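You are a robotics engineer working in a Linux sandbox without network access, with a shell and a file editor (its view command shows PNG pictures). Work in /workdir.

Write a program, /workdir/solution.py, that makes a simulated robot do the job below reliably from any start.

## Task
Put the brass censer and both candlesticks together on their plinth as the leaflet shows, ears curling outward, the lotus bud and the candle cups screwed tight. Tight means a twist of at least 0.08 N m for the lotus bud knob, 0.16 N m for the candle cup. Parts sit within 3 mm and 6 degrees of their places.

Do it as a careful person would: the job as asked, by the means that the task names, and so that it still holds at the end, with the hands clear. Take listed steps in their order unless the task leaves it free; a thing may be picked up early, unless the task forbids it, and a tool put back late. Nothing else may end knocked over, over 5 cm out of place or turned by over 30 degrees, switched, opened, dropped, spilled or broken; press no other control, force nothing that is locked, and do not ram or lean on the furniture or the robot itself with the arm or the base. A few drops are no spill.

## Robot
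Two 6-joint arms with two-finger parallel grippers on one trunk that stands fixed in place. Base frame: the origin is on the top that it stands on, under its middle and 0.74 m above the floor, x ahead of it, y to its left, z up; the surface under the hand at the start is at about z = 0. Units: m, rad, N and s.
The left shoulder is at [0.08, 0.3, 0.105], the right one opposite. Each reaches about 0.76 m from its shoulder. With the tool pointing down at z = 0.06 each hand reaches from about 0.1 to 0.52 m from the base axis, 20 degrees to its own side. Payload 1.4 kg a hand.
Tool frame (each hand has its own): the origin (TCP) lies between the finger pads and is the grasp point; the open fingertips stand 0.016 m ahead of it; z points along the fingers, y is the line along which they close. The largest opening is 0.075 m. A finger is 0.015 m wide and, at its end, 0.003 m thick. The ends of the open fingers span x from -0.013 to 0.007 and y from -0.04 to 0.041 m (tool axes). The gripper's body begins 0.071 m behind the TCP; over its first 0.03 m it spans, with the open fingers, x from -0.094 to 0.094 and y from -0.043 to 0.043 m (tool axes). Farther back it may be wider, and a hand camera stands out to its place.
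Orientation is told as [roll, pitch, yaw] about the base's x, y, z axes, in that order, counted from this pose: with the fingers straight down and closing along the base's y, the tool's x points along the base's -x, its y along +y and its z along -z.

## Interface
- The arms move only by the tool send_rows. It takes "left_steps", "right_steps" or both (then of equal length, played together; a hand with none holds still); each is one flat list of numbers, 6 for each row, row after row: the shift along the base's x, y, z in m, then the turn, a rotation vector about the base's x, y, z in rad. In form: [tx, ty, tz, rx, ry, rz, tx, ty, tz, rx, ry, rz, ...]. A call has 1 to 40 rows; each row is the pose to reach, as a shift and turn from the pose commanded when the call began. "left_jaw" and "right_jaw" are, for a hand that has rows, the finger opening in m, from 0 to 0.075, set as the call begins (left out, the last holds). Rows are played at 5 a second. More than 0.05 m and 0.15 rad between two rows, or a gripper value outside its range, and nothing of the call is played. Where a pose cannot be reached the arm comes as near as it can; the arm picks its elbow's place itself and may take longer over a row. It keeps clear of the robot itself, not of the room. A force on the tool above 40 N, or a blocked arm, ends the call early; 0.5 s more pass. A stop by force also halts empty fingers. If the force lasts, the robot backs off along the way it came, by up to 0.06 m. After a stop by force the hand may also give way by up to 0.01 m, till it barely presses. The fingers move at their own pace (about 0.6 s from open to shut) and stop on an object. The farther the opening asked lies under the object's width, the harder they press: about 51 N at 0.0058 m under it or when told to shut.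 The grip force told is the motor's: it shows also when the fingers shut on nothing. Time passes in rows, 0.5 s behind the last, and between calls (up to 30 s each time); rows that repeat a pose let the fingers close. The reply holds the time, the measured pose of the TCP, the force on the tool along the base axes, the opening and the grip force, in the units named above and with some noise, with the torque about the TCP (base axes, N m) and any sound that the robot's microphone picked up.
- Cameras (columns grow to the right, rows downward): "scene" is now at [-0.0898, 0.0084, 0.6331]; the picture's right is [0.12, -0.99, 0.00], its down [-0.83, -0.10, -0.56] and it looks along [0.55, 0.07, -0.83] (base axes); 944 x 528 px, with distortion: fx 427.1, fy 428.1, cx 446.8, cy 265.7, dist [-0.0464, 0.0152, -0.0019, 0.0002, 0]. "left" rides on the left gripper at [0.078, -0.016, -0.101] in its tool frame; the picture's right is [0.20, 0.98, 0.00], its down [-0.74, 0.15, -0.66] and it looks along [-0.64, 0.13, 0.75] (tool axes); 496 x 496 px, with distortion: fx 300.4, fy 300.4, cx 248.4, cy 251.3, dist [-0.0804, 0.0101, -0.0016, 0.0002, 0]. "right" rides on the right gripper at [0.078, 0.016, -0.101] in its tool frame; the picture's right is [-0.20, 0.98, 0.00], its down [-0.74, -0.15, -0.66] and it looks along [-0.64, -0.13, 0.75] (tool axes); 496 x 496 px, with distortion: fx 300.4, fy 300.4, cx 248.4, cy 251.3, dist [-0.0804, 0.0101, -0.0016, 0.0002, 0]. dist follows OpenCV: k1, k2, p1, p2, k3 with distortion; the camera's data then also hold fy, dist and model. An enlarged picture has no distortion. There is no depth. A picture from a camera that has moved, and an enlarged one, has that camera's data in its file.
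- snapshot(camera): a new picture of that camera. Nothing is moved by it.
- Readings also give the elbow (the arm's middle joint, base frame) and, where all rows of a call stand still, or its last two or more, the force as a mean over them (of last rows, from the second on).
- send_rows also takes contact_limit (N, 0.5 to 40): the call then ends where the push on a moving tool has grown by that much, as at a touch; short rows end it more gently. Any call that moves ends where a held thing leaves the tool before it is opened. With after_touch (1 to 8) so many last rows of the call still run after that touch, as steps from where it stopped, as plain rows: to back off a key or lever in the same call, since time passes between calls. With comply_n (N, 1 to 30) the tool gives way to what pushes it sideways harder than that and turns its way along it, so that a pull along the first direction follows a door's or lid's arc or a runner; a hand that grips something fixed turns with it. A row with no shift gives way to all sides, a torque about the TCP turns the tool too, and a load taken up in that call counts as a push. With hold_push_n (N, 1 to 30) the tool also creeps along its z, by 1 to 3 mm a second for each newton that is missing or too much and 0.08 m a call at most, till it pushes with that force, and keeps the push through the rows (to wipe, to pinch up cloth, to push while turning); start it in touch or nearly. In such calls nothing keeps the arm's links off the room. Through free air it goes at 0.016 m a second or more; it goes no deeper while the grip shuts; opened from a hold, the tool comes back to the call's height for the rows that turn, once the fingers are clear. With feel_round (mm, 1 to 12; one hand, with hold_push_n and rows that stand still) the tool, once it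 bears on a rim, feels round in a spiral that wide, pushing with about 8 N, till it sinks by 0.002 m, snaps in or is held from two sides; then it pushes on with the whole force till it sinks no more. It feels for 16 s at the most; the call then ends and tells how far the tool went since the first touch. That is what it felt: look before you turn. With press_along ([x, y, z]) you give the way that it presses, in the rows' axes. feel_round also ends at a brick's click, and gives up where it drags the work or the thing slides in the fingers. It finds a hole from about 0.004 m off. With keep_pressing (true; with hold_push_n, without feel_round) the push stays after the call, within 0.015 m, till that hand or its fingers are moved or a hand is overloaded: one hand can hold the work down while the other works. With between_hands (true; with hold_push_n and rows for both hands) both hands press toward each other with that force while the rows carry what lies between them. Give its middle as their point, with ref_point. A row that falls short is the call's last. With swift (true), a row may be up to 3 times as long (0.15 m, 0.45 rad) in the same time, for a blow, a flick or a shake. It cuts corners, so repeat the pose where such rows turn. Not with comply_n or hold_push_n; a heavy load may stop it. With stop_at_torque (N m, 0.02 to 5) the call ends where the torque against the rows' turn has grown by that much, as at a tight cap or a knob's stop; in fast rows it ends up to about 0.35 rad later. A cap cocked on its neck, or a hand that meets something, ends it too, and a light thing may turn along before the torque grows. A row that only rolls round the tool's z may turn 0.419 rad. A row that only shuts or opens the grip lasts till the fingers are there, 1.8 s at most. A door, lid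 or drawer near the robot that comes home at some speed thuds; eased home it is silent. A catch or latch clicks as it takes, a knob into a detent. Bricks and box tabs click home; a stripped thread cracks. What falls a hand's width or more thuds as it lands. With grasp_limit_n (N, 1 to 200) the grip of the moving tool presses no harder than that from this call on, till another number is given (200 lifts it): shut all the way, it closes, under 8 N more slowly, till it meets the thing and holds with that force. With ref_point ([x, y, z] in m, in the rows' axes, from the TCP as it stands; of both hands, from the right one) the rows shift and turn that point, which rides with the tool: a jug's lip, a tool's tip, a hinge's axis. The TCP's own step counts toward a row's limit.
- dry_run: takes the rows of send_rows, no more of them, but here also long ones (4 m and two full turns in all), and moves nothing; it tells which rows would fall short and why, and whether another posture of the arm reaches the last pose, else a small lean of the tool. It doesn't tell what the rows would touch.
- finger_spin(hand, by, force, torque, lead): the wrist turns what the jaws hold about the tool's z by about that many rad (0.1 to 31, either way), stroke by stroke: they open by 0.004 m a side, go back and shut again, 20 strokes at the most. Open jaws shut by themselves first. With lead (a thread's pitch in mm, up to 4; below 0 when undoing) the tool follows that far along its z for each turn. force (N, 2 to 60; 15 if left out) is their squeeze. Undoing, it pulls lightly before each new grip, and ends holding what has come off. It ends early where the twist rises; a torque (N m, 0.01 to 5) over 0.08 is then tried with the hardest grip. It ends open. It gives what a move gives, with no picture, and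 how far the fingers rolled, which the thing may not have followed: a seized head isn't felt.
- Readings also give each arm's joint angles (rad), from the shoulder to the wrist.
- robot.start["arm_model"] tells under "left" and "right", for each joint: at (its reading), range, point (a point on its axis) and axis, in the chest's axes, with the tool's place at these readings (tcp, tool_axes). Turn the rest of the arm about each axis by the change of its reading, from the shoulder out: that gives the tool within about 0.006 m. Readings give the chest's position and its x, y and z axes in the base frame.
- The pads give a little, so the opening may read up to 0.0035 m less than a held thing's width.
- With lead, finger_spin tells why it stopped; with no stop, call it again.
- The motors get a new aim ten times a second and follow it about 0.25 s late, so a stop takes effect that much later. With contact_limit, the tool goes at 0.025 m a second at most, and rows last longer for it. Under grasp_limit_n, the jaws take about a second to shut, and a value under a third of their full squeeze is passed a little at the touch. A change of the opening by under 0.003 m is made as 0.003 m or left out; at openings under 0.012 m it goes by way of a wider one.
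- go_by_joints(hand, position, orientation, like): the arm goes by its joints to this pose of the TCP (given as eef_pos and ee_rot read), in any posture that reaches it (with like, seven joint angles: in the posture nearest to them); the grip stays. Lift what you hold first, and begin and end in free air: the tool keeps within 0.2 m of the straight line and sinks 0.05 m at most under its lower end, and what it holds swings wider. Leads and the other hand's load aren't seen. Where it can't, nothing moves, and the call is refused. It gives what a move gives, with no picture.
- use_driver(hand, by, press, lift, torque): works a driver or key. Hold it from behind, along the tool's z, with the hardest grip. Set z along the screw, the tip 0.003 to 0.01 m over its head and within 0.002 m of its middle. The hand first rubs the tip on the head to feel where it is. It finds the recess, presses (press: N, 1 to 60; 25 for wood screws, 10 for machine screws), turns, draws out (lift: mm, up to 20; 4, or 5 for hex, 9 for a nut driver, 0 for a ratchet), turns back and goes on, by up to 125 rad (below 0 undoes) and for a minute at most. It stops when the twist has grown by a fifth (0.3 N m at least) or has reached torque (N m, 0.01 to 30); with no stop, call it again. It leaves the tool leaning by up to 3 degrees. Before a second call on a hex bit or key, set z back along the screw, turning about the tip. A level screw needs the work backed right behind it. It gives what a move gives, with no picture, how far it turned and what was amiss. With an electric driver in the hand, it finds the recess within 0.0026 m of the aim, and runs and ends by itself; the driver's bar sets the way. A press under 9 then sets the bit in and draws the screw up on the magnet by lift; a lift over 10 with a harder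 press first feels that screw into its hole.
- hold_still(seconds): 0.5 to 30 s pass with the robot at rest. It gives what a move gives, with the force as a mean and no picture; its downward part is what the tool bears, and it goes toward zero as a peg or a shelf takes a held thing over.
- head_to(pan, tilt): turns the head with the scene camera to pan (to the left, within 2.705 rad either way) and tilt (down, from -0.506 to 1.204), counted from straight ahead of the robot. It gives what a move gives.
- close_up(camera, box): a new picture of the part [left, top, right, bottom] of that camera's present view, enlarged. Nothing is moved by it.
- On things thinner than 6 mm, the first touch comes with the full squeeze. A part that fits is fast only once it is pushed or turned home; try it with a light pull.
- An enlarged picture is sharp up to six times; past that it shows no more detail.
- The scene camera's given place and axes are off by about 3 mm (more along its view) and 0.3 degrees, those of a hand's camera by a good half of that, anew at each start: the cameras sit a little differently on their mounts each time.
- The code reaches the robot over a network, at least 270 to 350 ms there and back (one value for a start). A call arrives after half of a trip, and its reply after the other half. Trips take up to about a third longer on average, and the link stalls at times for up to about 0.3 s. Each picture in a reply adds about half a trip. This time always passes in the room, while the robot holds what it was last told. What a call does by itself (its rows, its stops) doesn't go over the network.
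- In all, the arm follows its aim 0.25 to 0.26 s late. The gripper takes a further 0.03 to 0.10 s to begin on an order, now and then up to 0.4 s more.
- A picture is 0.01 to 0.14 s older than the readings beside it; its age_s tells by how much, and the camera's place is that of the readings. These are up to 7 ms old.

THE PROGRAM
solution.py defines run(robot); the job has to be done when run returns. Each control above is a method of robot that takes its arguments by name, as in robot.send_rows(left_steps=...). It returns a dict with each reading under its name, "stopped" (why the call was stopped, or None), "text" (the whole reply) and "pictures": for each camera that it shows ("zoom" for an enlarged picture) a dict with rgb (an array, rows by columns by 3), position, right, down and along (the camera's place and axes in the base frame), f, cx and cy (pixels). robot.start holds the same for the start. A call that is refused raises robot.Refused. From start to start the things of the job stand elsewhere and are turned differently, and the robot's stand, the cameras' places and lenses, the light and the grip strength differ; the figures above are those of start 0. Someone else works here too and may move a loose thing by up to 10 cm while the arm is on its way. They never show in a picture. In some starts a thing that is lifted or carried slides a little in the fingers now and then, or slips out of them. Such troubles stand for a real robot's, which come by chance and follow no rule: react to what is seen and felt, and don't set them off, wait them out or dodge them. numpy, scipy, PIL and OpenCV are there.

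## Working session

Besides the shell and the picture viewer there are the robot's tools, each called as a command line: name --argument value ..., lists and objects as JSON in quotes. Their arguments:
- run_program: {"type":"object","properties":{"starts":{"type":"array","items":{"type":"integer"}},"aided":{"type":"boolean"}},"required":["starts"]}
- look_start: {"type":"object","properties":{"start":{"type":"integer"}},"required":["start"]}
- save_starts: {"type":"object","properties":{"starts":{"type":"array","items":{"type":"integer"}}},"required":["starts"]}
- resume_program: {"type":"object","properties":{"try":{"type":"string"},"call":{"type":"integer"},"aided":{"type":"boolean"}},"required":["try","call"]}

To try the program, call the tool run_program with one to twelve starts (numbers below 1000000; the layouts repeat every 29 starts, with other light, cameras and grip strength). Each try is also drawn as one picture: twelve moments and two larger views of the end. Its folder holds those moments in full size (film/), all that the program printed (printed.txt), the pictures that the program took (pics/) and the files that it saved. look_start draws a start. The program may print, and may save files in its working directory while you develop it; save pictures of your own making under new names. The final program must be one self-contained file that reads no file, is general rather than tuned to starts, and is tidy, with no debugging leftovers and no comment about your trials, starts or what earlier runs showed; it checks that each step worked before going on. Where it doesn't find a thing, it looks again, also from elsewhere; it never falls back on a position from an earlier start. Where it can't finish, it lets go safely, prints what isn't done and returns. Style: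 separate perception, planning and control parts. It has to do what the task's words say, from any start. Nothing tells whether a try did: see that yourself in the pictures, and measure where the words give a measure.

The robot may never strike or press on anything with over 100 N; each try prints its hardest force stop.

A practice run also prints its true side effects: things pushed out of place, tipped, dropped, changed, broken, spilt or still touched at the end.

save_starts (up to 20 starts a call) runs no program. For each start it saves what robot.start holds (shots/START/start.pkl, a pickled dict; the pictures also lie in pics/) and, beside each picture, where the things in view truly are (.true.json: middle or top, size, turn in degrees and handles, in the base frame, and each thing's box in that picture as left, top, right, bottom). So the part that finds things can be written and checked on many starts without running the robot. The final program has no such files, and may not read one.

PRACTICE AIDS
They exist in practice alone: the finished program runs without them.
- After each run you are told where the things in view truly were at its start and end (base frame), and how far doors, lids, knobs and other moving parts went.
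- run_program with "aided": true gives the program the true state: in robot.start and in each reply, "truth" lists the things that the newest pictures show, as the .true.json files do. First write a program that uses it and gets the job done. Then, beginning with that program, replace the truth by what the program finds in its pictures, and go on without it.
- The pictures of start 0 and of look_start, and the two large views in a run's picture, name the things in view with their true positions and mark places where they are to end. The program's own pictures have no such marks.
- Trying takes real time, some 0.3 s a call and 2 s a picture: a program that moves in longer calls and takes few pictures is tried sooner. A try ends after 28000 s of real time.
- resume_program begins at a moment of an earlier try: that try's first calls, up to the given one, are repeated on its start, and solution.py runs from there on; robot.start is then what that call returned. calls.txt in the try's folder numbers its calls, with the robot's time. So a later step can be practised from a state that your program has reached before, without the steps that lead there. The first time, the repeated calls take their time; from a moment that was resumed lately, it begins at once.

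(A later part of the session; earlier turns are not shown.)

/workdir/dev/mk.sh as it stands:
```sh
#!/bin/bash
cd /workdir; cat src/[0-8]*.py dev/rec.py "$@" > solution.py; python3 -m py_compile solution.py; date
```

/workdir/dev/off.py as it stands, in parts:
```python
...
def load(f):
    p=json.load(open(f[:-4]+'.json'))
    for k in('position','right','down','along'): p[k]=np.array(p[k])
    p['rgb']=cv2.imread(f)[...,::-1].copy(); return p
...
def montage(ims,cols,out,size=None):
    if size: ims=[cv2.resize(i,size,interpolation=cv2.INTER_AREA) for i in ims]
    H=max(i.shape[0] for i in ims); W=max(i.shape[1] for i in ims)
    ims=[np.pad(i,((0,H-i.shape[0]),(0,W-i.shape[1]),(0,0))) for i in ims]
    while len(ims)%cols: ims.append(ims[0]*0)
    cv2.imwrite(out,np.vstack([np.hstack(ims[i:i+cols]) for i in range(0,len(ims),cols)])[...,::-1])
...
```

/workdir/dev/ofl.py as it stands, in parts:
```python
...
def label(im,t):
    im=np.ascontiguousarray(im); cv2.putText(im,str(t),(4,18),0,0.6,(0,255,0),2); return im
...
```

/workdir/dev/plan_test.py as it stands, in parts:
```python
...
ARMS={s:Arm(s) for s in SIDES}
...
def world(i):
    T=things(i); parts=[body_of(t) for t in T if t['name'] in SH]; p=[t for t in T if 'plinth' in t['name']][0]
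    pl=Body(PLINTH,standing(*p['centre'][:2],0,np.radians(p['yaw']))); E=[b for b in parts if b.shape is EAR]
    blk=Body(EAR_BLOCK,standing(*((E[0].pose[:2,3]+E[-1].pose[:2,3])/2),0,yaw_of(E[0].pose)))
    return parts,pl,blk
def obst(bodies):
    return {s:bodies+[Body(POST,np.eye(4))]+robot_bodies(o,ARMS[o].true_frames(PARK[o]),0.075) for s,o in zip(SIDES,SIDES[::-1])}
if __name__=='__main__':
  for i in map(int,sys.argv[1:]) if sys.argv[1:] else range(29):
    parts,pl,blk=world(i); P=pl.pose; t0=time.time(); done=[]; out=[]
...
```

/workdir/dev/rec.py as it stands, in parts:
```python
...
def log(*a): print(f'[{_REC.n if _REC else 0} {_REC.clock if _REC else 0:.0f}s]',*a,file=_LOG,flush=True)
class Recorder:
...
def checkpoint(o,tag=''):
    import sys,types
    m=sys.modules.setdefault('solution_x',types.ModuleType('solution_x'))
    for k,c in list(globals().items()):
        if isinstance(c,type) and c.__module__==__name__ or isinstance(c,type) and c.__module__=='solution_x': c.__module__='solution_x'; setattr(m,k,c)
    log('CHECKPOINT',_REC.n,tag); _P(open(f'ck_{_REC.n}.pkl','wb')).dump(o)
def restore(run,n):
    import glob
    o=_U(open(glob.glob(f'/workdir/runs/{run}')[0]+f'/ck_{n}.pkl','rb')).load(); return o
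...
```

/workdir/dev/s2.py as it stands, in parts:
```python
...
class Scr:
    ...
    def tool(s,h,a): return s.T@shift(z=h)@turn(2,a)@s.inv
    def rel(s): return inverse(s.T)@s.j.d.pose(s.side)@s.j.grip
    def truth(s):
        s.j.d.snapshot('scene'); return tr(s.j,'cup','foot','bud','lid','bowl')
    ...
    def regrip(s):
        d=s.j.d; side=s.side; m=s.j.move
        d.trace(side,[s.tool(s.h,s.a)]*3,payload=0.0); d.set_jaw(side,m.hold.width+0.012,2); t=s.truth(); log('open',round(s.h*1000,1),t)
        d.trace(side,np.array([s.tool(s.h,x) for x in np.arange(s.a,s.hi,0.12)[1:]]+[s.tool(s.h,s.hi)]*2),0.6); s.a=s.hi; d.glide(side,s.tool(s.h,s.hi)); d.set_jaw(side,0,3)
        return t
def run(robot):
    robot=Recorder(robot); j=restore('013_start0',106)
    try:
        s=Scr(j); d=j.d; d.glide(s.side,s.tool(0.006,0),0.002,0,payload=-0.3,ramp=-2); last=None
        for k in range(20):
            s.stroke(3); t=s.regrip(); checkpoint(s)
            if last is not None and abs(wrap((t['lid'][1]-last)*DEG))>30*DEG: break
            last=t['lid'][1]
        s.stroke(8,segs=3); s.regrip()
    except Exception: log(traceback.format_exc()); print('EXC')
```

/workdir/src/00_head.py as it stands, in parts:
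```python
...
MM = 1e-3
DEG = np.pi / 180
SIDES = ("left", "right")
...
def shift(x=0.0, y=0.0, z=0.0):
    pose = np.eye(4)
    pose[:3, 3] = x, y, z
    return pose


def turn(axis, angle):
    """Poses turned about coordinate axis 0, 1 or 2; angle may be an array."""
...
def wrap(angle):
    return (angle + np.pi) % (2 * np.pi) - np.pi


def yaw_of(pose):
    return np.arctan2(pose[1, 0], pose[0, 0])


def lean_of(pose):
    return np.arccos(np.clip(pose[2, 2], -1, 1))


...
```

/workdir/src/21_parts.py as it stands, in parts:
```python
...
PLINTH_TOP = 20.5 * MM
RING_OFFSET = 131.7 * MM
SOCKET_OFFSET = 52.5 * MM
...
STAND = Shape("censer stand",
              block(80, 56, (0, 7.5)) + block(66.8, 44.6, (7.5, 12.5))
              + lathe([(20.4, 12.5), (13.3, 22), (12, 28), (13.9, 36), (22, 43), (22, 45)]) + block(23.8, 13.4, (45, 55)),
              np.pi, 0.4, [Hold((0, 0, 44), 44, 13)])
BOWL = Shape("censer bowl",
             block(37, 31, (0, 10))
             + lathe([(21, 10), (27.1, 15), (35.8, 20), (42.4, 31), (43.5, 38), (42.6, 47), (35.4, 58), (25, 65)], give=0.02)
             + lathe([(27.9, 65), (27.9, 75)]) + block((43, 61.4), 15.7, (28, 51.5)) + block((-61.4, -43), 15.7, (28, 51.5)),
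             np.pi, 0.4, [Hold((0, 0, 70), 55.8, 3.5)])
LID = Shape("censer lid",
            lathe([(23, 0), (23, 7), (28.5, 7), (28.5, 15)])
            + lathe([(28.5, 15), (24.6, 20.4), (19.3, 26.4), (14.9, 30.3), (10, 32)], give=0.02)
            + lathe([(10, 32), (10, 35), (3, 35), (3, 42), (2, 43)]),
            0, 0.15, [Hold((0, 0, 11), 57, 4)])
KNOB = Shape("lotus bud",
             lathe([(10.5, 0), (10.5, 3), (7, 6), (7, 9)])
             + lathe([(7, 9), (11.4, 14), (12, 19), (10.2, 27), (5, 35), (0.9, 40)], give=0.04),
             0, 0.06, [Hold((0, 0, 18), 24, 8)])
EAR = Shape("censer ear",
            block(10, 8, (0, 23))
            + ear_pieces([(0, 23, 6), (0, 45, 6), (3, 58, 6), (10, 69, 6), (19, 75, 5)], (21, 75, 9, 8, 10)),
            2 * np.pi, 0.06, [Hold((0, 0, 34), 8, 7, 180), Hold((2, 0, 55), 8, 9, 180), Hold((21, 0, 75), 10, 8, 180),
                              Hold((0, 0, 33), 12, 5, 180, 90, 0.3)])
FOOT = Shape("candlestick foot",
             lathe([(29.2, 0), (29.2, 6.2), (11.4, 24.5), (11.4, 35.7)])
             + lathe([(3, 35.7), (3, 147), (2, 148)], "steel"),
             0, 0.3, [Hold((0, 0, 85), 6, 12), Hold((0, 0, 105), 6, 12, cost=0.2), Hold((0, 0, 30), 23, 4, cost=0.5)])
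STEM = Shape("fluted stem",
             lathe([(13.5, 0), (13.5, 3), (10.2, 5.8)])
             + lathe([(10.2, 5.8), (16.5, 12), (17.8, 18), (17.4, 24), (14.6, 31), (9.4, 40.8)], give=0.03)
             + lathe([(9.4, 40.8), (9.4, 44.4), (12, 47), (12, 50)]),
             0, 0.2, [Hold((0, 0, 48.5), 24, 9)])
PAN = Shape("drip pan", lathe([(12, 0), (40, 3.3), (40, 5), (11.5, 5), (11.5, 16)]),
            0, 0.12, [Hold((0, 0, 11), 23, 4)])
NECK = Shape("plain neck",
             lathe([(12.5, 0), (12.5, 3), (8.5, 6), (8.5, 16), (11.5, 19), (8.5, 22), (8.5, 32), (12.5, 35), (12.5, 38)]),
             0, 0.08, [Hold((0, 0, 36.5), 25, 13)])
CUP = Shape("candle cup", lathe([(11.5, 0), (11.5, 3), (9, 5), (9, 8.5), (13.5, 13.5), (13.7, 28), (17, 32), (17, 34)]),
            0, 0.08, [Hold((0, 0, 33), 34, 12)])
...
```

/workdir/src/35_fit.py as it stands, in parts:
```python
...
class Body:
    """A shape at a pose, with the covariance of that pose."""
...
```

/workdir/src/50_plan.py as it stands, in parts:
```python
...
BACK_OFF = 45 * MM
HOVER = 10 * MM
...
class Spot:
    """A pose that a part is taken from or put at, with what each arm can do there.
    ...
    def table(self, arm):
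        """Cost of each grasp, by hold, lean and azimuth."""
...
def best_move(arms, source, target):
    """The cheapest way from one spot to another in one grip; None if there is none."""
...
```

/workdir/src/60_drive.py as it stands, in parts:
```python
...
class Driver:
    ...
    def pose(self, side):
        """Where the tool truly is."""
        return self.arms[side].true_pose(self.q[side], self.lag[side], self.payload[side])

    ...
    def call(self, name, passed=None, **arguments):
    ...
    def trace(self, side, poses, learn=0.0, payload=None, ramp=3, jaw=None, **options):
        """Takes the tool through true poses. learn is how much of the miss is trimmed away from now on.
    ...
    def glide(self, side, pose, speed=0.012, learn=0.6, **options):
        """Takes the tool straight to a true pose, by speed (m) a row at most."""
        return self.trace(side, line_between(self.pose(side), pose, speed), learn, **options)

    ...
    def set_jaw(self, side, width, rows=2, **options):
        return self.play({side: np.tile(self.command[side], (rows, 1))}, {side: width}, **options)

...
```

resume_program --try "013_start0" --call 106 --aided true

```text
start 0: the program ran to its end; ended at 493 s after 158 calls; force stops 0; side effects: al bud is still touched; picture: runs/014_start0/film.png
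truly, at the start (base frame, m): altar plinth middle [0.258, -0.02, 0.013], turned -12.0 degrees; censer stand middle [0.333, 0.228, 0.028], turned -26.0 degrees; censer bowl middle [0.136, 0.492, 0.038], turned 87.0 degrees; censer ear middle [0.241, -0.176, 0.048], turned -89.0 degrees; censer ear middle [0.286, -0.176, 0.048], turned -89.0 degrees; censer lid middle [0.286, -0.295, 0.022], turned 179.0 degrees; candlestick foot middle [0.364, 0.338, 0.074], turned -110.0 degrees; fluted stem middle [0.266, 0.534, 0.025], turned 1.0 degrees; drip pan middle [0.442, 0.466, 0.008], turned 101.0 degrees; candlestick foot middle [0.422, 0.123, 0.074], turned 23.0 degrees; drip pan middle [0.424, -0.419, 0.008], turned 66.0 degrees; plain neck middle [0.47, -0.305, 0.019], turned 178.0 degrees; lotus bud knob middle [0.526, -0.255, 0.013], turned 107.0 degrees; candle cup middle [0.182, 0.21, 0.017], turned 177.0 degrees; candle cup middle [0.419, -0.195, 0.017], turned -109.0 degrees; ear block middle [0.264, -0.166, 0.013], turned -89.0 degrees
truly, at the end (base frame, m): altar plinth middle [0.258, -0.02, 0.013], turned -12.0 degrees; censer stand middle [0.259, -0.021, 0.048], turned -12.0 degrees; censer bowl middle [0.258, -0.021, 0.103], turned -14.0 degrees; censer ear middle [0.241, -0.176, 0.048], turned -89.0 degrees; censer ear middle [0.286, -0.176, 0.048], turned -89.0 degrees; censer lid middle [0.257, -0.021, 0.155], turned 78.0 degrees; candlestick foot middle [0.364, 0.338, 0.074], turned -110.0 degrees; fluted stem middle [0.266, 0.534, 0.025], turned 1.0 degrees; drip pan middle [0.442, 0.466, 0.008], turned 101.0 degrees; plain neck middle [0.219, 0.461, 0.019], turned -104.0 degrees; candlestick foot middle [0.422, 0.123, 0.074], turned 23.0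 degrees; drip pan middle [0.424, -0.419, 0.008], turned 66.0 degrees; plain neck middle [0.47, -0.305, 0.019], turned 178.0 degrees; lotus bud knob middle [0.257, -0.021, 0.188], turned 34.0 degrees; candle cup middle [0.182, 0.21, 0.017], turned 177.0 degrees; candle cup middle [0.419, -0.195, 0.017], turned -109.0 degrees
```

```bash
cd /workdir && grep -v "CHECKPOINT" runs/014_start0/log.txt | grep "open" | cut -c1-150; tail -14 runs/014_start0/log.txt | cut -c1-250; grep CHECKPOINT runs/014_start0/log.txt | tail -3
```

```text
[6 162s] open 5.8 {'bowl': ([259, -21, 103], -12.0, 0), 'lid': ([259, -21, 155], -106.0, 0), 'knob': ([259, -21, 194], 127.0, 0)}
[14 180s] open 5.4 {'bowl': ([259, -21, 103], -12.0, 0), 'lid': ([258, -21, 155], -106.0, 0), 'knob': ([258, -21, 194], 1.0, 0)}
[22 197s] open 5.1 {'bowl': ([259, -21, 103], -12.0, 0), 'lid': ([258, -22, 155], -107.0, 0), 'knob': ([258, -22, 193], -125.0, 0)}
[30 215s] open 4.7 {'bowl': ([259, -21, 103], -12.0, 0), 'lid': ([258, -22, 155], -107.0, 0), 'knob': ([258, -22, 193], 110.0, 0)}
[38 233s] open 4.4 {'bowl': ([259, -21, 103], -13.0, 0), 'lid': ([258, -22, 155], -107.0, 0), 'knob': ([258, -22, 193], -17.0, 0)}
[46 250s] open 4.0 {'bowl': ([258, -21, 103], -13.0, 0), 'lid': ([258, -22, 155], -108.0, 0), 'knob': ([258, -22, 192], -143.0, 0)}
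[54 268s] open 3.7 {'bowl': ([258, -21, 103], -13.0, 0), 'lid': ([258, -22, 155], -108.0, 0), 'knob': ([258, -22, 192], 91.0, 0)}
[62 286s] open 3.3 {'bowl': ([258, -21, 103], -13.0, 0), 'lid': ([258, -22, 155], -108.0, 0), 'knob': ([258, -22, 192], -34.0, 0)}
[70 304s] open 3.0 {'bowl': ([258, -21, 103], -13.0, 0), 'lid': ([258, -22, 155], -108.0, 0), 'knob': ([258, -22, 191], -160.0, 0)}
[78 322s] open 2.6 {'bowl': ([258, -21, 103], -13.0, 0), 'lid': ([258, -22, 155], -108.0, 0), 'knob': ([258, -22, 191], 75.0, 0)}
[86 339s] open 2.3 {'bowl': ([258, -21, 103], -13.0, 0), 'lid': ([258, -22, 155], -108.0, 0), 'knob': ([258, -22, 191], -50.0, 0)}
[94 357s] open 1.9 {'bowl': ([258, -21, 103], -13.0, 0), 'lid': ([258, -22, 155], -106.0, 0), 'knob': ([258, -22, 190], -175.0, 0)}
[102 375s] open 1.6 {'bowl': ([258, -21, 103], -13.0, 0), 'lid': ([258, -22, 155], -107.0, 0), 'knob': ([258, -22, 190], 60.0, 0)}
[110 393s] open 1.2 {'bowl': ([258, -21, 103], -13.0, 0), 'lid': ([258, -22, 155], -106.0, 0), 'knob': ([258, -22, 189], -66.0, 0)}
[118 410s] open 0.9 {'bowl': ([258, -21, 103], -13.0, 0), 'lid': ([258, -22, 155], -106.0, 0), 'knob': ([258, -22, 189], 169.0, 0)}
[126 428s] open 0.5 {'bowl': ([258, -21, 103], -14.0, 0), 'lid': ([258, -22, 155], -105.0, 0), 'knob': ([258, -22, 189], 43.0, 0)}
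[134 446s] open 0.2 {'bowl': ([258, -21, 103], -14.0, 0), 'lid': ([258, -22, 155], -105.0, 0), 'knob': ([258, -22, 188], -82.0, 0)}
[142 464s] open 0.0 {'bowl': ([258, -21, 103], -14.0, 0), 'lid': ([258, -20, 155], -174.0, 0), 'knob': ([258, -20, 188], 153.0, 0)}
[155 484s] open 0.0 {'bowl': ([258, -21, 103], -15.0, 0), 'lid': ([258, -20, 155], 79.0, 0), 'knob': ([258, -20, 188], 34.0, 0)}
[129 436s] CHECKPOINT 129 
[130 438s]  pressed 3 [-1.4  0.7  1.7] 0.2 [2.5, 0.9, 3.5] [0.04, 0.08, -0.01]
[131 443s]  turn -86.1 -85.5 [-0.3 -1.3  1.9] 0.4 [-0.1, -1.4, 4.5] [0.02, 0.05, 0.03] 
[134 446s] open 0.2 {'bowl': ([258, -21, 103], -14.0, 0), 'lid': ([258, -22, 155], -105.0, 0), 'knob': ([258, -22, 188], -82.0, 0)}
[137 454s] CHECKPOINT 137 
[138 455s]  pressed 3 [-0.6  0.3  0.8] 0.2 [2.0, 0.1, 3.4] [-0.01, 0.11, -0.01]
[139 461s]  turn -86.1 -85.8 [-1.9 -1.7  0.9] 0.6 [-0.3, -2.4, 2.4] [0.15, -0.13, 0.09] 
[142 464s] open 0.0 {'bowl': ([258, -21, 103], -14.0, 0), 'lid': ([258, -20, 155], -174.0, 0), 'knob': ([258, -20, 188], 153.0, 0)}
[145 472s] CHECKPOINT 145 
[146 473s]  pressed 8 [-1.5  0.5  0.6] 0.4 [1.8, 1.6, 8.0] [0.01, 0.13, -0.01]
[148 476s]  turn -5.8 -5.3 [-1.5  1.7  0.7] 0.9 [1.7, -0.6, 8.7] [0.15, -0.07, 0.09] {'bowl': ([258, -21, 103], -14.0, 0), 'lid': ([258, -22, 155], 149.0, 0), 'knob': ([258, -22, 188], 111.0, 0)}
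[150 478s]  turn -45.9 -45.4 [-1.9 -0.4  2.1] 0.6 [1.2, -2.1, 7.2] [0.07, -0.1, 0.14] {'bowl': ([258, -21, 103], -14.0, 0), 'lid': ([257, -21, 155], 113.0, 0), 'knob': ([257, -21, 188], 72.0, 0)}
[152 481s]  turn -86.1 -85.7 [-1.7 -1.7  0.6] 0.2 [0.9, -3.4, 7.3] [0.02, -0.14, 0.08] {'bowl': ([258, -21, 103], -14.0, 0), 'lid': ([258, -20, 155], 78.0, 0), 'knob': ([258, -20, 188], 34.0, 0)}
[155 484s] open 0.0 {'bowl': ([258, -21, 103], -15.0, 0), 'lid': ([258, -20, 155], 79.0, 0), 'knob': ([258, -20, 188], 34.0, 0)}
[129 436s] CHECKPOINT 129 
[137 454s] CHECKPOINT 137 
[145 472s] CHECKPOINT 145 
```

```bash
cd /workdir && sed -n '244,256p' runs/014_start0/calls.txt | tr '\n' ';'; python3 - <<'EOF'
s=open('/workdir/dev/s2.py').read()
s=s[:s.index('def run(')]
s+='''
def run(robot):
    robot=Recorder(robot); s=restore('014_start0',145); d=s.j.d; side=s.side
    try:
        for P in (2,5,8,12,16,20,25,30):
            d.trace(side,[s.tool(s.h,s.a)]*4,payload=-P/9.81); r=d.call('hold_still',seconds=1.0); m0=r[side+'_moment']; f0=r[side+'_wrist_force']
            for to in(0,-40,-80):
                A=np.arange(s.a,to*DEG,-0.06)[1:]
                st=d.trace(side,np.array([s.tool(0,x) for x in A]),stop_at_torque=1.0); s.a=A[-1]; r=d.call('hold_still',seconds=1.0); rel=s.rel(); t=s.truth()
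                log('P',P,to,f0,m0,'->',r[side+'_wrist_force'],r[side+'_moment'],(rel[:3,3]*1000).round(1),round(lean_of(rel)/DEG,1),'lag',round(wrap(yaw_of(rel)-s.a)/DEG,1),'rel',round(wrap((t['knob'][1]-t['lid'][1])*DEG)/DEG),t['lid'],t['bowl'][1],'J4',d.command[side][3].round(2))
                if st: return
            s.regrip(); checkpoint(s)
    except Exception: log(traceback.format_exc()); print('EXC')
'''
open('/workdir/dev/s3.py','w').write(s)
EOF
dev/mk.sh dev/tour.py dev/e1.py dev/s3.py
```

```text
244 455.3 s send_rows;245 460.6 s send_rows;246 462.1 s send_rows;247 463.5 s send_rows;248 463.8 s snapshot;249 468.8 s send_rows;250 470.0 s send_rows;251 471.6 s send_rows;252 473.0 s send_rows;253 475.5 s send_rows;254 475.8 s snapshot;255 478.3 s send_rows;256 478.6 s snapshot;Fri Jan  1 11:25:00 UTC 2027
```

resume_program --try "014_start0" --call 251 --aided true

```text
start 0: the program ran to its end; ended at 668 s after 111 calls; force stops 0; side effects: al bowl is still touched; picture: runs/015_start0/film.png
truly, at the start (base frame, m): altar plinth middle [0.258, -0.02, 0.013], turned -12.0 degrees; censer stand middle [0.333, 0.228, 0.028], turned -26.0 degrees; censer bowl middle [0.136, 0.492, 0.038], turned 87.0 degrees; censer ear middle [0.241, -0.176, 0.048], turned -89.0 degrees; censer ear middle [0.286, -0.176, 0.048], turned -89.0 degrees; censer lid middle [0.286, -0.295, 0.022], turned 179.0 degrees; candlestick foot middle [0.364, 0.338, 0.074], turned -110.0 degrees; fluted stem middle [0.266, 0.534, 0.025], turned 1.0 degrees; drip pan middle [0.442, 0.466, 0.008], turned 101.0 degrees; candlestick foot middle [0.422, 0.123, 0.074], turned 23.0 degrees; drip pan middle [0.424, -0.419, 0.008], turned 66.0 degrees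; plain neck middle [0.47, -0.305, 0.019], turned 178.0 degrees; lotus bud knob middle [0.526, -0.255, 0.013], turned 107.0 degrees; candle cup middle [0.182, 0.21, 0.017], turned 177.0 degrees; candle cup middle [0.419, -0.195, 0.017], turned -109.0 degrees; ear block middle [0.264, -0.166, 0.013], turned -89.0 degrees
truly, at the end (base frame, m): altar plinth middle [0.258, -0.02, 0.013], turned -12.0 degrees; censer stand middle [0.258, -0.02, 0.048], turned -13.0 degrees; censer bowl middle [0.259, -0.02, 0.103], turned -14.0 degrees; censer ear middle [0.241, -0.176, 0.048], turned -89.0 degrees; censer ear middle [0.286, -0.176, 0.048], turned -89.0 degrees; censer lid middle [0.258, -0.021, 0.155], turned 170.0 degrees; candlestick foot middle [0.364, 0.338, 0.074], turned -110.0 degrees; fluted stem middle [0.266, 0.534, 0.025], turned 1.0 degrees; drip pan middle [0.442, 0.466, 0.008], turned 101.0 degrees; plain neck middle [0.219, 0.461, 0.019], turned -104.0 degrees; candlestick foot middle [0.422, 0.123, 0.074], turned 23.0 degrees; lotus bud knob middle [0.258, -0.021, 0.188], turned 126.0 degrees; candle cup middle [0.182, 0.21, 0.017], turned 177.0 degrees; ear block middle [0.264, -0.166, 0.013], turned -89.0 degrees; altar set leaflet middle [0.617, 0.095, 0.133], turned -90.0 degrees
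```

```bash
cd /workdir && cut -c1-250 runs/015_start0/log.txt | grep -v "CHECK\|open"; grep -o "[A-Z][^.]*\(sound\|crack\|click\)[^.]*" runs/015_start0/log.txt | head
```

```text
[5 480s] P 2 0 [-0.3, 0.3, 2.0] [0.05, 0.05, -0.03] -> [1.5, -0.5, 3.2] [0.05, 0.07, 0.05] [-0.3 -0.9  0.6] 0.3 lag 0.0 rel -33 ([258, -22, 155], 148.0, 1) -14.0 J4 0.43
[8 485s] P 2 -40 [-0.3, 0.3, 2.0] [0.05, 0.05, -0.03] -> [-0.5, -1.2, 1.3] [0.17, -0.01, 0.02] [-1.2 -2.2  0.9] 0.3 lag 0.6 rel -33 ([257, -21, 155], 108.0, 1) -14.0 J4 0.36
[11 491s] P 2 -80 [-0.3, 0.3, 2.0] [0.05, 0.05, -0.03] -> [0.8, -2.2, 1.1] [0.16, -0.02, 0.03] [-2.1 -2.7  0.5] 1.0 lag 0.3 rel -33 ([257, -20, 155], 70.0, 0) -14.0 J4 0.93
[22 510s] P 5 0 [-0.7, 0.9, 3.2] [0.07, 0.1, -0.02] -> [0.9, 1.0, 4.9] [0.11, 0.16, 0.02] [0.3 0.2 0.2] 0.4 lag -0.0 rel -35 ([258, -22, 155], 34.0, 0) -15.0 J4 0.48
[25 516s] P 5 -40 [-0.7, 0.9, 3.2] [0.07, 0.1, -0.02] -> [-0.8, -1.9, 4.9] [0.15, 0.01, 0.09] [-1.2 -1.5  0.9] 0.1 lag 0.6 rel -37 ([257, -20, 155], -4.0, 0) -15.0 J4 0.42
[28 521s] P 5 -80 [-0.7, 0.9, 3.2] [0.07, 0.1, -0.02] -> [0.3, -0.9, 4.6] [0.08, -0.08, 0.0] [-1.6 -2.8  1. ] 0.7 lag 0.7 rel -37 ([258, -20, 155], -41.0, 0) -15.0 J4 0.95
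[39 540s] P 8 0 [2.1, 1.0, 8.6] [-0.01, 0.11, 0.0] -> [2.0, -0.9, 7.7] [0.14, 0.05, 0.02] [-0.3  0.8  0.4] 0.3 lag -0.4 rel -40 ([258, -21, 155], -77.0, 0) -15.0 J4 0.53
[42 546s] P 8 -40 [2.1, 1.0, 8.6] [-0.01, 0.11, 0.0] -> [0.0, -1.4, 7.3] [0.13, -0.1, 0.03] [-0.8 -1.   2.4] 0.3 lag 0.1 rel -42 ([257, -21, 155], -115.0, 0) -15.0 J4 0.48
[45 551s] P 8 -80 [2.1, 1.0, 8.6] [-0.01, 0.11, 0.0] -> [-0.1, -1.4, 7.8] [0.05, -0.13, 0.06] [-1.9 -3.2  0.7] 0.8 lag 0.4 rel -45 ([258, -20, 155], -149.0, 0) -15.0 J4 0.97
[56 571s] P 12 0 [1.3, 1.3, 11.5] [0.09, 0.19, -0.06] -> [1.4, -1.1, 11.8] [0.17, -0.11, 0.07] [-0.5  1.4  1.7] 0.9 lag 0.5 rel -45 ([258, -21, 155], 173.0, 0) -16.0 J4 0.59
[59 576s] P 12 -40 [1.3, 1.3, 11.5] [0.09, 0.19, -0.06] -> [0.4, -1.5, 11.3] [0.2, -0.16, 0.08] [-0.9 -0.4  0.4] 0.0 lag 0.3 rel -45 ([257, -20, 155], 131.0, 0) -16.0 J4 0.56
[62 582s] P 12 -80 [1.3, 1.3, 11.5] [0.09, 0.19, -0.06] -> [0.2, -1.7, 12.2] [0.18, -0.2, 0.05] [-2.  -2.9  2. ] 0.9 lag 0.3 rel -45 ([258, -19, 155], 93.0, 0) -16.0 J4 1.0
[73 602s] P 16 0 [-0.6, 2.8, 12.6] [0.1, 0.2, -0.03] -> [2.9, 0.9, 14.4] [0.28, 0.03, 0.09] [-1.5  3.2 -0.3] 1.1 lag -0.1 rel -45 ([258, -21, 154], 53.0, 0) -16.0 J4 0.66
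[76 607s] P 16 -40 [-0.6, 2.8, 12.6] [0.1, 0.2, -0.03] -> [-0.2, -1.5, 15.1] [0.26, -0.21, 0.07] [-1.6  0.6  2.5] 0.4 lag 0.7 rel -45 ([257, -20, 154], 12.0, 0) -16.0 J4 0.64
[79 613s] P 16 -80 [-0.6, 2.8, 12.6] [0.1, 0.2, -0.03] -> [-0.2, -2.6, 15.3] [0.23, -0.17, 0.09] [-1.2 -3.6  1.2] 1.1 lag 0.8 rel -45 ([257, -19, 155], -25.0, 0) -16.0 J4 1.04
[90 632s] P 20 0 [1.5, 1.9, 20.1] [0.09, 0.2, 0.09] -> [2.3, 0.8, 17.8] [0.32, -0.09, 0.12] [-2.5  3.5 -1.3] 1.4 lag 0.3 rel -45 ([258, -21, 154], -66.0, 0) -16.0 J4 0.71
[93 638s] P 20 -40 [1.5, 1.9, 20.1] [0.09, 0.2, 0.09] -> [2.1, -2.4, 18.5] [0.41, -0.19, 0.21] [-1.4  2.5  1.2] 0.8 lag 0.0 rel -45 ([257, -20, 154], -108.0, 0) -16.0 J4 0.71
[96 643s] P 20 -80 [1.5, 1.9, 20.1] [0.09, 0.2, 0.09] -> [1.0, -1.8, 19.0] [0.13, -0.3, 0.14] [-2.2 -2.3  1. ] 0.4 lag 0.6 rel -45 ([257, -19, 154], -145.0, 0) -16.0 J4 1.06
[107 662s] P 25 0 [-0.1, 2.3, 21.8] [0.27, 0.22, 0.04] -> [2.1, -1.2, 22.2] [0.44, -0.21, 0.15] [-0.3  4.6 -4.4] 1.4 lag -0.4 rel -45 ([258, -21, 154], 175.0, 0) -16.0 J4 0.78
[108 665s] send_rows STOPPED stopped in row 6 (right hand): the held thing left the tool; the commanded pose is now the measured one ["right hand out of reach, approached as far as the arm can: row 6 (row 6: the arm would meet the robot's body; short
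[111 668s] P 25 -40 [-0.1, 2.3, 21.8] [0.27, 0.22, 0.04] -> [0.0, -0.6, -0.3] [-0.01, 0.03, -0.02] [ 25.5   1.8 -41.2] 9.0 lag 24.2 rel -44 ([258, -21, 155], 170.0, 0) -14.0 J4 0.42
```

```bash
cd /workdir && python3 - <<'EOF'
s=open('/workdir/dev/s2.py').read()
s=s[:s.index('def run(')]
s+='''
def run(robot):
    robot=Recorder(robot); s=restore('014_start0',145); d=s.j.d; side=s.side; W=s.j.move.hold.width
    try:
        for P in (2,10,16):
            for a0 in (30,-30):
              out=[]
              for lim in(0.03,0.05,0.07,0.09,0.12,0.15,0.19,0.24):
                d.trace(side,[s.tool(0,s.a)]*3,payload=0.0); d.set_jaw(side,W+0.01,2); s.a=a0*DEG; d.glide(side,s.tool(0,s.a+0.1),0.02,0); d.glide(side,s.tool(0,s.a)); d.set_jaw(side,0,3)
                d.trace(side,[s.tool(0,s.a)]*4,payload=-P/9.81)
                A=np.arange(s.a,s.a-30*DEG,-0.04)[1:]
                st=d.trace(side,np.array([s.tool(0,x) for x in A]),stop_at_torque=lim); s.a=yaw_of(s.rel()); out.append((lim,round(a0-s.a/DEG),bool(st)))
                if st: d.payload[side]=0.0
                else: break
              t=s.truth(); log('P',P,a0,out,'rel',round(wrap((t['knob'][1]-t['lid'][1])*DEG)/DEG))
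    except Exception: log(traceback.format_exc()); print('EXC')
'''
open('/workdir/dev/s3.py','w').write(s)
EOF
dev/mk.sh dev/tour.py dev/e1.py dev/s3.py
```

```text
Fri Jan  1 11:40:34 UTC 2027
```

resume_program --try "014_start0" --call 251 --aided true

```text
start 0: the program ran to its end; ended at 733 s after 158 calls; force stops 0; side effects: al bud is still touched; picture: runs/016_start0/film.png
truly, at the start (base frame, m): altar plinth middle [0.258, -0.02, 0.013], turned -12.0 degrees; censer stand middle [0.333, 0.228, 0.028], turned -26.0 degrees; censer bowl middle [0.136, 0.492, 0.038], turned 87.0 degrees; censer ear middle [0.241, -0.176, 0.048], turned -89.0 degrees; censer ear middle [0.286, -0.176, 0.048], turned -89.0 degrees; censer lid middle [0.286, -0.295, 0.022], turned 179.0 degrees; candlestick foot middle [0.364, 0.338, 0.074], turned -110.0 degrees; fluted stem middle [0.266, 0.534, 0.025], turned 1.0 degrees; drip pan middle [0.442, 0.466, 0.008], turned 101.0 degrees; candlestick foot middle [0.422, 0.123, 0.074], turned 23.0 degrees; drip pan middle [0.424, -0.419, 0.008], turned 66.0 degrees; plain neck middle [0.47, -0.305, 0.019], turned 178.0 degrees; lotus bud knob middle [0.526, -0.255, 0.013], turned 107.0 degrees; candle cup middle [0.182, 0.21, 0.017], turned 177.0 degrees; candle cup middle [0.419, -0.195, 0.017], turned -109.0 degrees; ear block middle [0.264, -0.166, 0.013], turned -89.0 degrees
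truly, at the end (base frame, m): altar plinth middle [0.258, -0.02, 0.013], turned -12.0 degrees; censer stand middle [0.258, -0.02, 0.048], turned -13.0 degrees; censer bowl middle [0.258, -0.02, 0.103], turned -16.0 degrees; censer ear middle [0.241, -0.176, 0.048], turned -89.0 degrees; censer ear middle [0.286, -0.176, 0.048], turned -89.0 degrees; censer lid middle [0.259, -0.021, 0.155], turned -14.0 degrees; candlestick foot middle [0.364, 0.338, 0.074], turned -110.0 degrees; fluted stem middle [0.266, 0.534, 0.025], turned 1.0 degrees; drip pan middle [0.442, 0.466, 0.008], turned 101.0 degrees; plain neck middle [0.219, 0.461, 0.019], turned -104.0 degrees; candlestick foot middle [0.422, 0.123, 0.074], turned 23.0 degrees; lotus bud knob middle [0.259, -0.022, 0.189], turned -59.0 degrees; candle cup middle [0.182, 0.21, 0.017], turned 177.0 degrees; ear block middle [0.264, -0.166, 0.013], turned -89.0 degrees; altar set leaflet middle [0.617, 0.095, 0.133], turned -90.0 degrees
EXC
```

```bash
cd /workdir && cut -c1-250 runs/016_start0/log.txt | grep -v "STOPPED"; grep STOPPED runs/016_start0/log.txt | head -2 | cut -c1-400; grep -c STOPPED runs/016_start0/log.txt
```

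```text
[8 486s] P 2 30 [(0.03, 30, False)] rel -33
[16 502s] P 2 -30 [(0.03, 29, False)] rel -33
[40 544s] P 10 30 [(0.03, 1, True), (0.05, 2, True), (0.07, 30, False)] rel -39
[88 626s] P 10 -30 [(0.03, 1, True), (0.05, 16, True), (0.07, 19, True), (0.09, 4, True), (0.12, 17, True), (0.15, 29, False)] rel -43
[152 724s] P 16 30 [(0.03, 1, True), (0.05, 1, True), (0.07, 1, True), (0.09, 3, True), (0.12, 0, True), (0.15, 2, True), (0.19, 5, True), (0.24, 30, False)] rel -45
[157 732s] Traceback (most recent call last):
  File "solution.py", line 1640, in run
    d.trace(side,[s.tool(0,s.a)]*4,payload=-P/9.81)
    ~~~~~~~^^^^^^^^^^^^^^^^^^^^^^^^^^^^^^^^^^^^^^^^
  File "solution.py", line 1382, in trace
    stopped = self.play({side: rows}, None if jaw is None else {side: jaw}, **options)
  File "solution.py", line 1318, in play
    reply = self.call("send_rows", {s: p[first:first + 40, 0] for s, p in paths.items()}, **arguments)
  File "solution.py", line 1289, in call
    reply = getattr(self.robot, name)(**arguments)
  File "solution.py", line 1447, in f
    r=getattr(s._r,name)(**k); s.n+=1; s.clock=r.get('clock',s.clock)
           ~~~~~~~~~~~~^^
Refused: row 2 steps farther than a row can; nothing moved

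[23 516s] send_rows STOPPED stopped in row 3 (right hand): the torque grew by the amount asked; the commanded pose is now the measured one ['stopped in row 3 (right hand): the torque grew by the amount asked; the commanded pose is now the measured one']
[31 527s] send_rows STOPPED stopped in row 3 (right hand): the torque grew by the amount asked; the commanded pose is now the measured one ['stopped in row 3 (right hand): the torque grew by the amount asked; the commanded pose is now the measured one']
14
```

```bash
cd /workdir
python3 - <<'EOF'
import json,glob
for i in (0,1,5):
  for f in glob.glob(f'/workdir/shots/{i}/pics/*.true.json'):
    for t in json.load(open(f))['things']:
        if 'leaflet' in t['name'] or 'block' in t['name']: print(i,t)
EOF
cat > /tmp/m.py <<'EOF'
exec(open('/workdir/dev/ofl.py').read())
ims=[label(cv2.resize(load(f'/workdir/shots/{i}/pics/000_scene.png')['rgb'],None,fx=0.4,fy=0.4,interpolation=cv2.INTER_AREA),i) for i in range(29)]
montage(ims,5,'/tmp/a.png')
EOF
python3 /tmp/m.py
```

```text
0 {'name': 'ear block', 'centre': [0.264, -0.166, 0.013], 'size': [0.056, 0.075, 0.026], 'yaw': -89.0, 'tilt': 0, 'foot_top_z': [0.0, 0.026], 'box': [556, 284, 594, 332]}
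0 {'name': 'ear block', 'centre': [0.264, -0.166, 0.013], 'size': [0.056, 0.075, 0.026], 'yaw': -89.0, 'tilt': 0, 'foot_top_z': [0.0, 0.026]}
0 {'name': 'ear block', 'centre': [0.264, -0.166, 0.013], 'size': [0.056, 0.075, 0.026], 'yaw': -89.0, 'tilt': 0, 'foot_top_z': [0.0, 0.026]}
5 {'name': 'ear block', 'centre': [0.277, -0.353, 0.013], 'size': [0.056, 0.075, 0.026], 'yaw': -74.0, 'tilt': 0, 'foot_top_z': [0.0, 0.026], 'box': [571, 209, 620, 253]}
5 {'name': 'ear block', 'centre': [0.277, -0.353, 0.013], 'size': [0.056, 0.075, 0.026], 'yaw': -74.0, 'tilt': 0, 'foot_top_z': [0.0, 0.026], 'box': [73, -13, 171, 37]}
5 {'name': 'ear block', 'centre': [0.277, -0.353, 0.013], 'size': [0.056, 0.075, 0.026], 'yaw': -74.0, 'tilt': 0, 'foot_top_z': [0.0, 0.026]}
```

View /tmp/a.png

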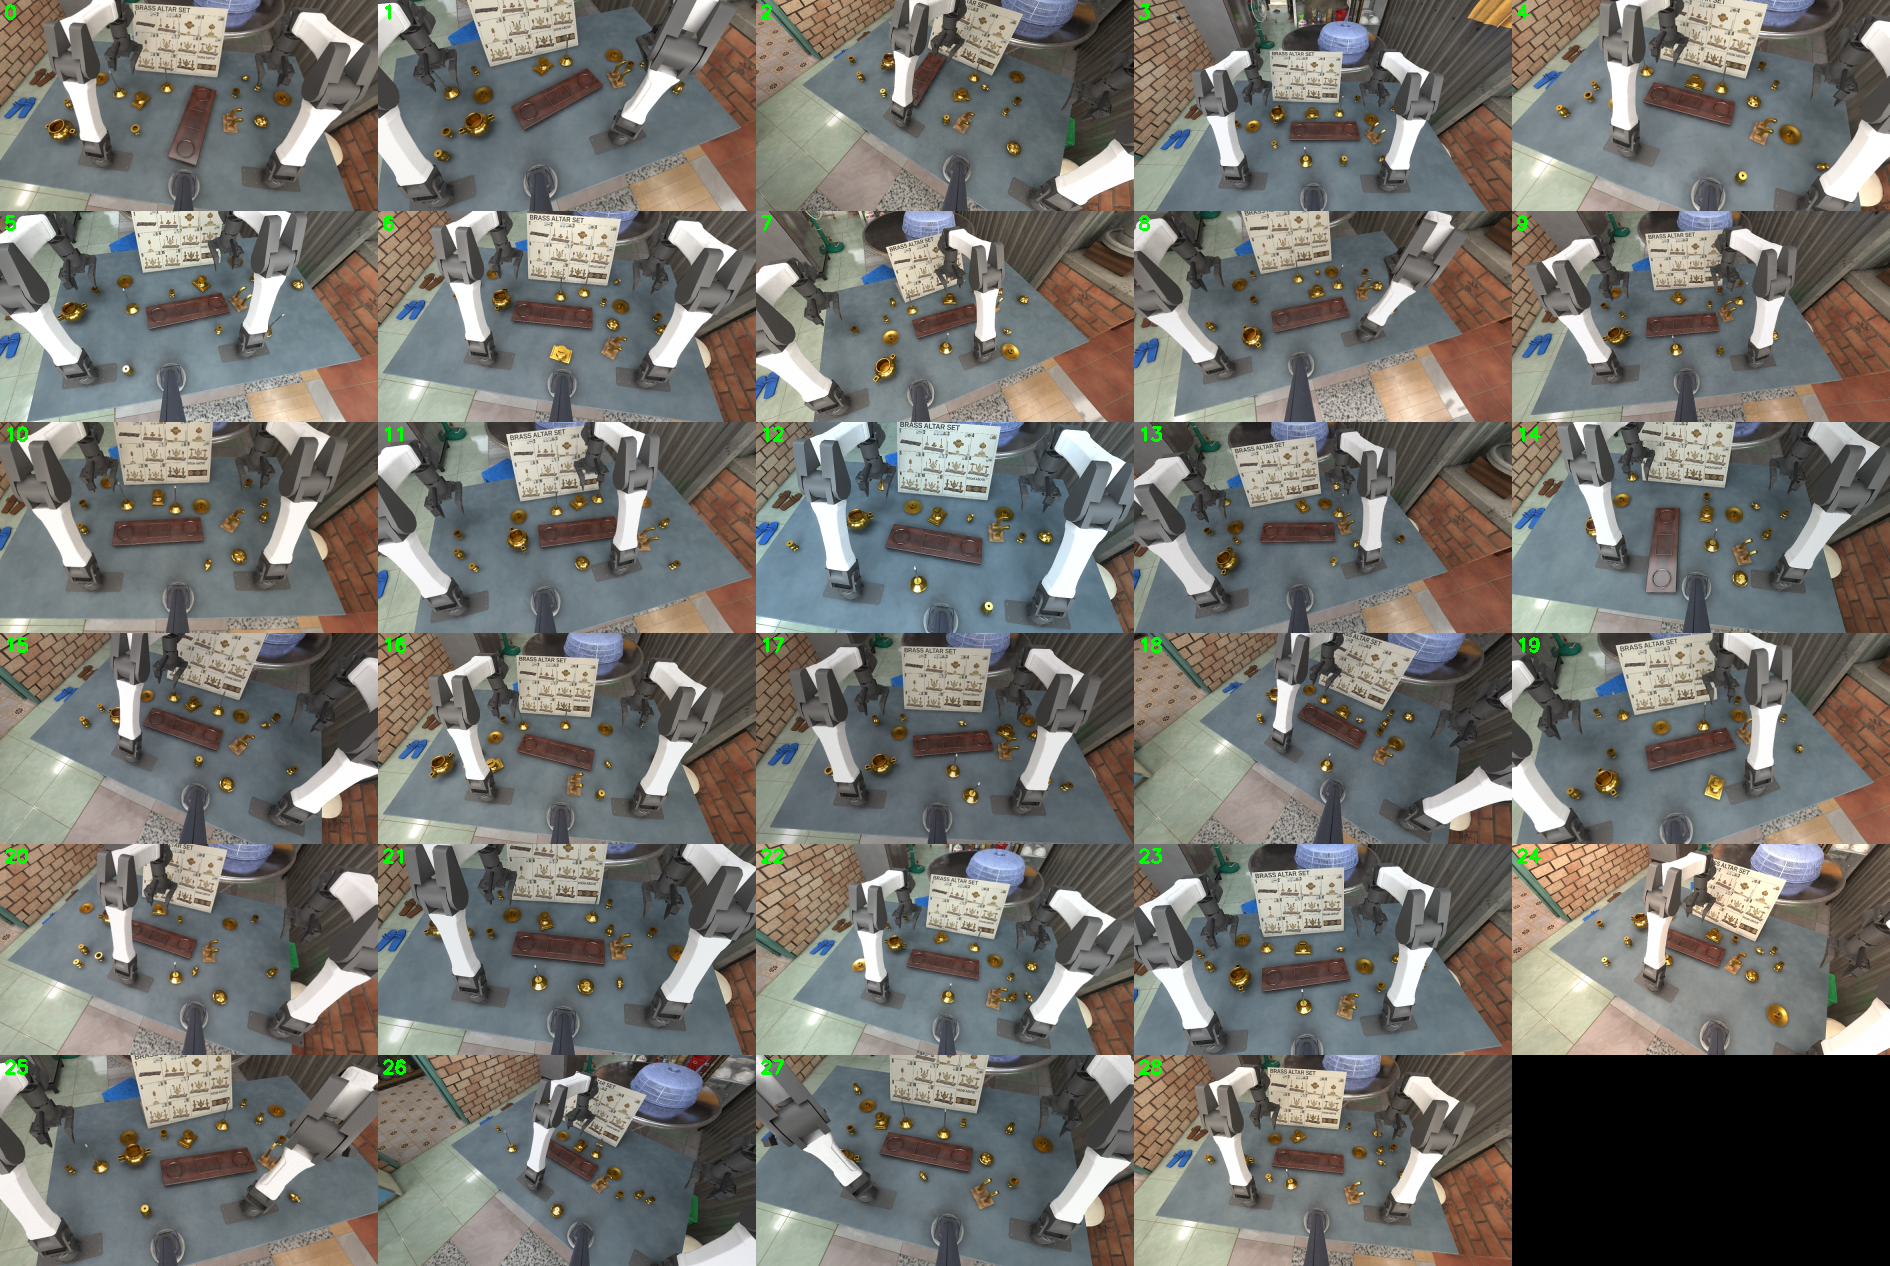

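```bash
cd /workdir && cat > /tmp/e.py <<'EOF'
exec(open('/workdir/dev/plan_test.py').read().split("if __name__=='__main__':\n  for i")[0])
import sys
JOINT_MARGIN=float(sys.argv[1]); HOVER=float(sys.argv[2])*MM; BACK_OFF=float(sys.argv[3])*MM
def desc(m): return '-' if m is None else f"{m.side[0]}{EAR.holds.index(m.hold)}/{m.lean/DEG:.0f}/{m.cost:.1f}"
def avail(sp): return ' '.join(s[0]+':'+','.join(f"{h}@{int(np.isfinite(sp.table(ARMS[s])[h]).sum())}" for h in range(len(EAR.holds)) if np.isfinite(sp.table(ARMS[s])[h]).any()) for s in SIDES)
for i in range(29):
    parts,pl,blk=world(i); P=pl.pose
    if P[1,0]<0: P=P@turn(2,np.pi)
    E=[b for b in parts if b.shape is EAR]
    done=[Body(FOOT,P@shift(s*RING_OFFSET,0,PLINTH_TOP)) for s in(1,-1)]+[Body(sh,P@shift(z=z)) for sh,z in((STAND,PLINTH_TOP),(BOWL,.0655),(LID,.1335),(KNOB,.1685))]
    rest=[b for b in parts if b.shape in(STEM,PAN,NECK,CUP)]; bowl=done[3]; out=[]
    O=obst(done+rest+[pl,blk]); b=E[0]
    src=Spot(EAR,b.pose,0.03,O,[blk]); flip=Spot(EAR,b.pose@turn(2,np.pi),0.03,O,[blk])
    for a in(np.pi,0):
        tg=Spot(EAR,P@turn(2,a)@shift(SOCKET_OFFSET,0,.095),0.023+HOVER,O,[bowl])
        out.append(f"{desc(best_move(ARMS,src,tg))}"+(f" flip {desc(best_move(ARMS,src,flip))} {desc(best_move(ARMS,flip,tg))}" if a==0 else '')+f" [{avail(tg)}]")
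    print(i,np.round(P[:2,3],2),round(yaw_of(P)/DEG),' | '.join(out))
EOF
python3 /tmp/e.py 0.03 6 35
```

```text
0 [ 0.26 -0.02] 168 - [l:0@2,1@2,2@4,3@2 r:0@2,1@2,2@5,3@1] | r0/22/2.3 flip r2/-15/1.6 - [l:0@5,1@4,2@1 r:0@6]
1 [ 0.28 -0.15] 104 r0/-7/2.3 [l:2@3 r:0@4] | r0/7/2.2 flip r2/7/1.0 r0/7/2.3 [l:0@6,1@7,2@7 r:0@3,1@3,2@5,3@1]
2 [0.32 0.36] 7 - [l:0@5,1@6,2@6 r:3@1] | l2/38/0.3 flip - - [l:0@3,1@4,2@6 r:]
3 [ 0.31 -0.05] 91 r1/-22/2.4 [l:0@1,1@1,2@3,3@8 r:0@8,1@13,2@13] | r2/30/0.5 flip r2/0/1.0 l2/45/0.3 [l:0@6,1@8,2@7 r:0@2,1@3,2@5,3@5]
4 [0.31 0.17] 92 r2/38/0.4 [l:0@3,1@3,2@6,3@1 r:0@4,1@6,2@6] | - flip - r2/52/0.6 [l:0@8 r:2@2]
5 [ 0.28 -0.11] 94 r1/-22/2.2 [l:2@4 r:0@9,1@9] | r2/30/0.5 flip r2/0/1.2 l2/52/0.5 [l:0@6,1@7,2@7 r:0@3,1@3,2@5,3@3]
6 [0.29 0.08] 91 l2/38/0.4 [l:0@3,1@3,2@5,3@5 r:0@6,1@8,2@7] | r3/-45/3.8 flip - l2/38/0.7 [l:0@8,1@13,2@12 r:1@1,2@4,3@6]
7 [ 0.29 -0.23] 90 - [l:2@1 r:] | r2/38/0.8 flip r3/-30/4.1 - [l:0@4,1@5,2@5 r:0@3,1@3,2@5,3@1]
8 [ 0.22 -0.09] 89 r1/15/2.1 [l:0@1,1@1,2@4 r:0@8,1@11,2@2] | r2/22/0.7 flip r2/0/0.9 r2/22/1.0 [l:0@6,1@8,2@8 r:0@3,1@4,2@6]
9 [0.27 0.  ] 90 r2/22/1.0 [l:0@2,1@2,2@5,3@5 r:0@6,1@8,2@11] | r0/22/3.4 flip r2/0/1.0 r2/30/0.7 [l:0@6,1@8,2@11 r:0@2,1@2,2@5,3@5]
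10 [0.26 0.08] 93 r2/30/0.4 [l:0@3,1@3,2@6,3@3 r:0@6,1@8,2@7] | r3/-30/4.7 flip r3/-30/3.8 r2/38/0.3 [l:0@7,1@13,2@12 r:0@1,1@1,2@3,3@3]
11 [ 0.25 -0.2 ] 85 - [l:2@2 r:0@1] | r2/30/0.6 flip r3/-38/2.9 r3/-45/4.7 [l:0@5,1@6,2@6 r:0@4,1@4,2@6,3@6]
12 [0.27 0.05] 86 l2/38/0.3 [l:0@3,1@3,2@5,3@4 r:0@6,1@8,2@8] | - flip r2/7/0.9 r2/38/0.5 [l:0@8,1@13,2@12 r:0@1,1@2,2@4,3@5]
13 [ 0.3  -0.05] 76 l2/52/0.8 [l:0@1,1@1,2@3,3@2 r:0@6,1@9,2@8] | - flip r2/0/1.1 r1/22/0.8 [l:0@8,1@11,2@12 r:0@2,1@3,2@5,3@6]
14 [0.15 0.14] 7 - [l: r:] | l2/30/0.9 flip r2/-7/1.9 - [l:0@3,1@3,2@4,3@5 r:3@2]
15 [0.27 0.16] 92 r2/38/0.3 [l:0@3,1@4,2@6,3@6 r:0@5,1@7,2@6] | - flip r3/-30/4.0 r2/52/0.5 [l:0@6 r:2@2]
16 [0.29 0.05] 79 l2/38/0.4 [l:0@2,1@3,2@5,3@2 r:0@6,1@8,2@8] | - flip - r2/38/0.3 [l:0@9,1@12,2@7 r:0@1,1@2,2@4,3@4]
17 [ 0.32 -0.06] 98 l2/52/0.5 [l:1@1,2@4,3@8 r:0@9,1@12,2@6] | r1/22/1.1 flip r2/7/0.9 l2/45/0.4 [l:0@6,1@8,2@7 r:0@2,1@2,2@4,3@2]
18 [0.3  0.16] 89 r2/38/0.4 [l:0@3,1@3,2@5,3@1 r:0@5,1@6,2@6] | - flip r2/-7/2.2 r2/52/0.6 [l:0@6 r:2@2]
19 [ 0.29 -0.13] 90 r1/-22/2.2 [l:2@3,3@1 r:0@9,1@9] | r2/38/0.6 flip r2/-15/1.5 l2/60/1.8 [l:0@5,1@7,2@7 r:0@3,1@3,2@5,3@5]
20 [0.29 0.26] 88 r2/45/0.4 [l:0@4,3@1 r:0@4,1@4,2@4] | - flip - - [l: r:]
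21 [0.28 0.05] 91 l2/38/0.5 [l:0@2,1@3,2@5,3@5 r:0@6,1@8,2@7] | - flip r2/0/1.2 r2/38/0.5 [l:0@7,1@11,2@14 r:0@1,1@2,2@4,3@5]
22 [0.29 0.07] 92 l2/45/0.4 [l:0@3,1@3,2@5,3@6 r:0@6,1@8,2@7] | r3/-38/4.0 flip r3/-38/2.3 l2/38/0.6 [l:0@7,1@12,2@13 r:0@1,1@1,2@4,3@6]
23 [ 0.29 -0.02] 93 l2/38/0.3 [l:0@2,1@2,2@4,3@6 r:0@7,1@11,2@14] | r3/-38/4.5 flip - l2/38/0.4 [l:0@6,1@8,2@8 r:0@2,1@2,2@5,3@6]
24 [0.3  0.28] 94 r2/52/0.4 [l:0@4,1@1,3@1 r:0@3,1@3,2@3] | l0/7/2.5 flip - - [l:0@1 r:]
25 [ 0.25 -0.21] 87 - [l:2@1 r:] | r2/30/0.6 flip r3/-38/2.3 r3/-45/4.3 [l:0@5,1@6,2@6 r:0@4,1@3,2@5,3@6]
26 [0.29 0.27] 91 r2/45/0.3 [l:0@4,3@1 r:0@3,1@4,2@4] | - flip - - [l: r:]
27 [0.28 0.14] 90 r2/30/0.6 [l:0@3,1@3,2@6,3@6 r:0@5,1@7,2@7] | - flip r2/-7/1.5 r2/45/0.6 [l:0@7,1@7 r:2@3]
28 [0.29 0.07] 90 l2/38/1.0 [l:0@3,1@3,2@5,3@5 r:0@6,1@8,2@7] | r3/-38/4.2 flip r3/-38/2.6 l0/22/1.7 [l:0@9,1@13,2@12 r:0@1,1@1,2@4,3@6]
```

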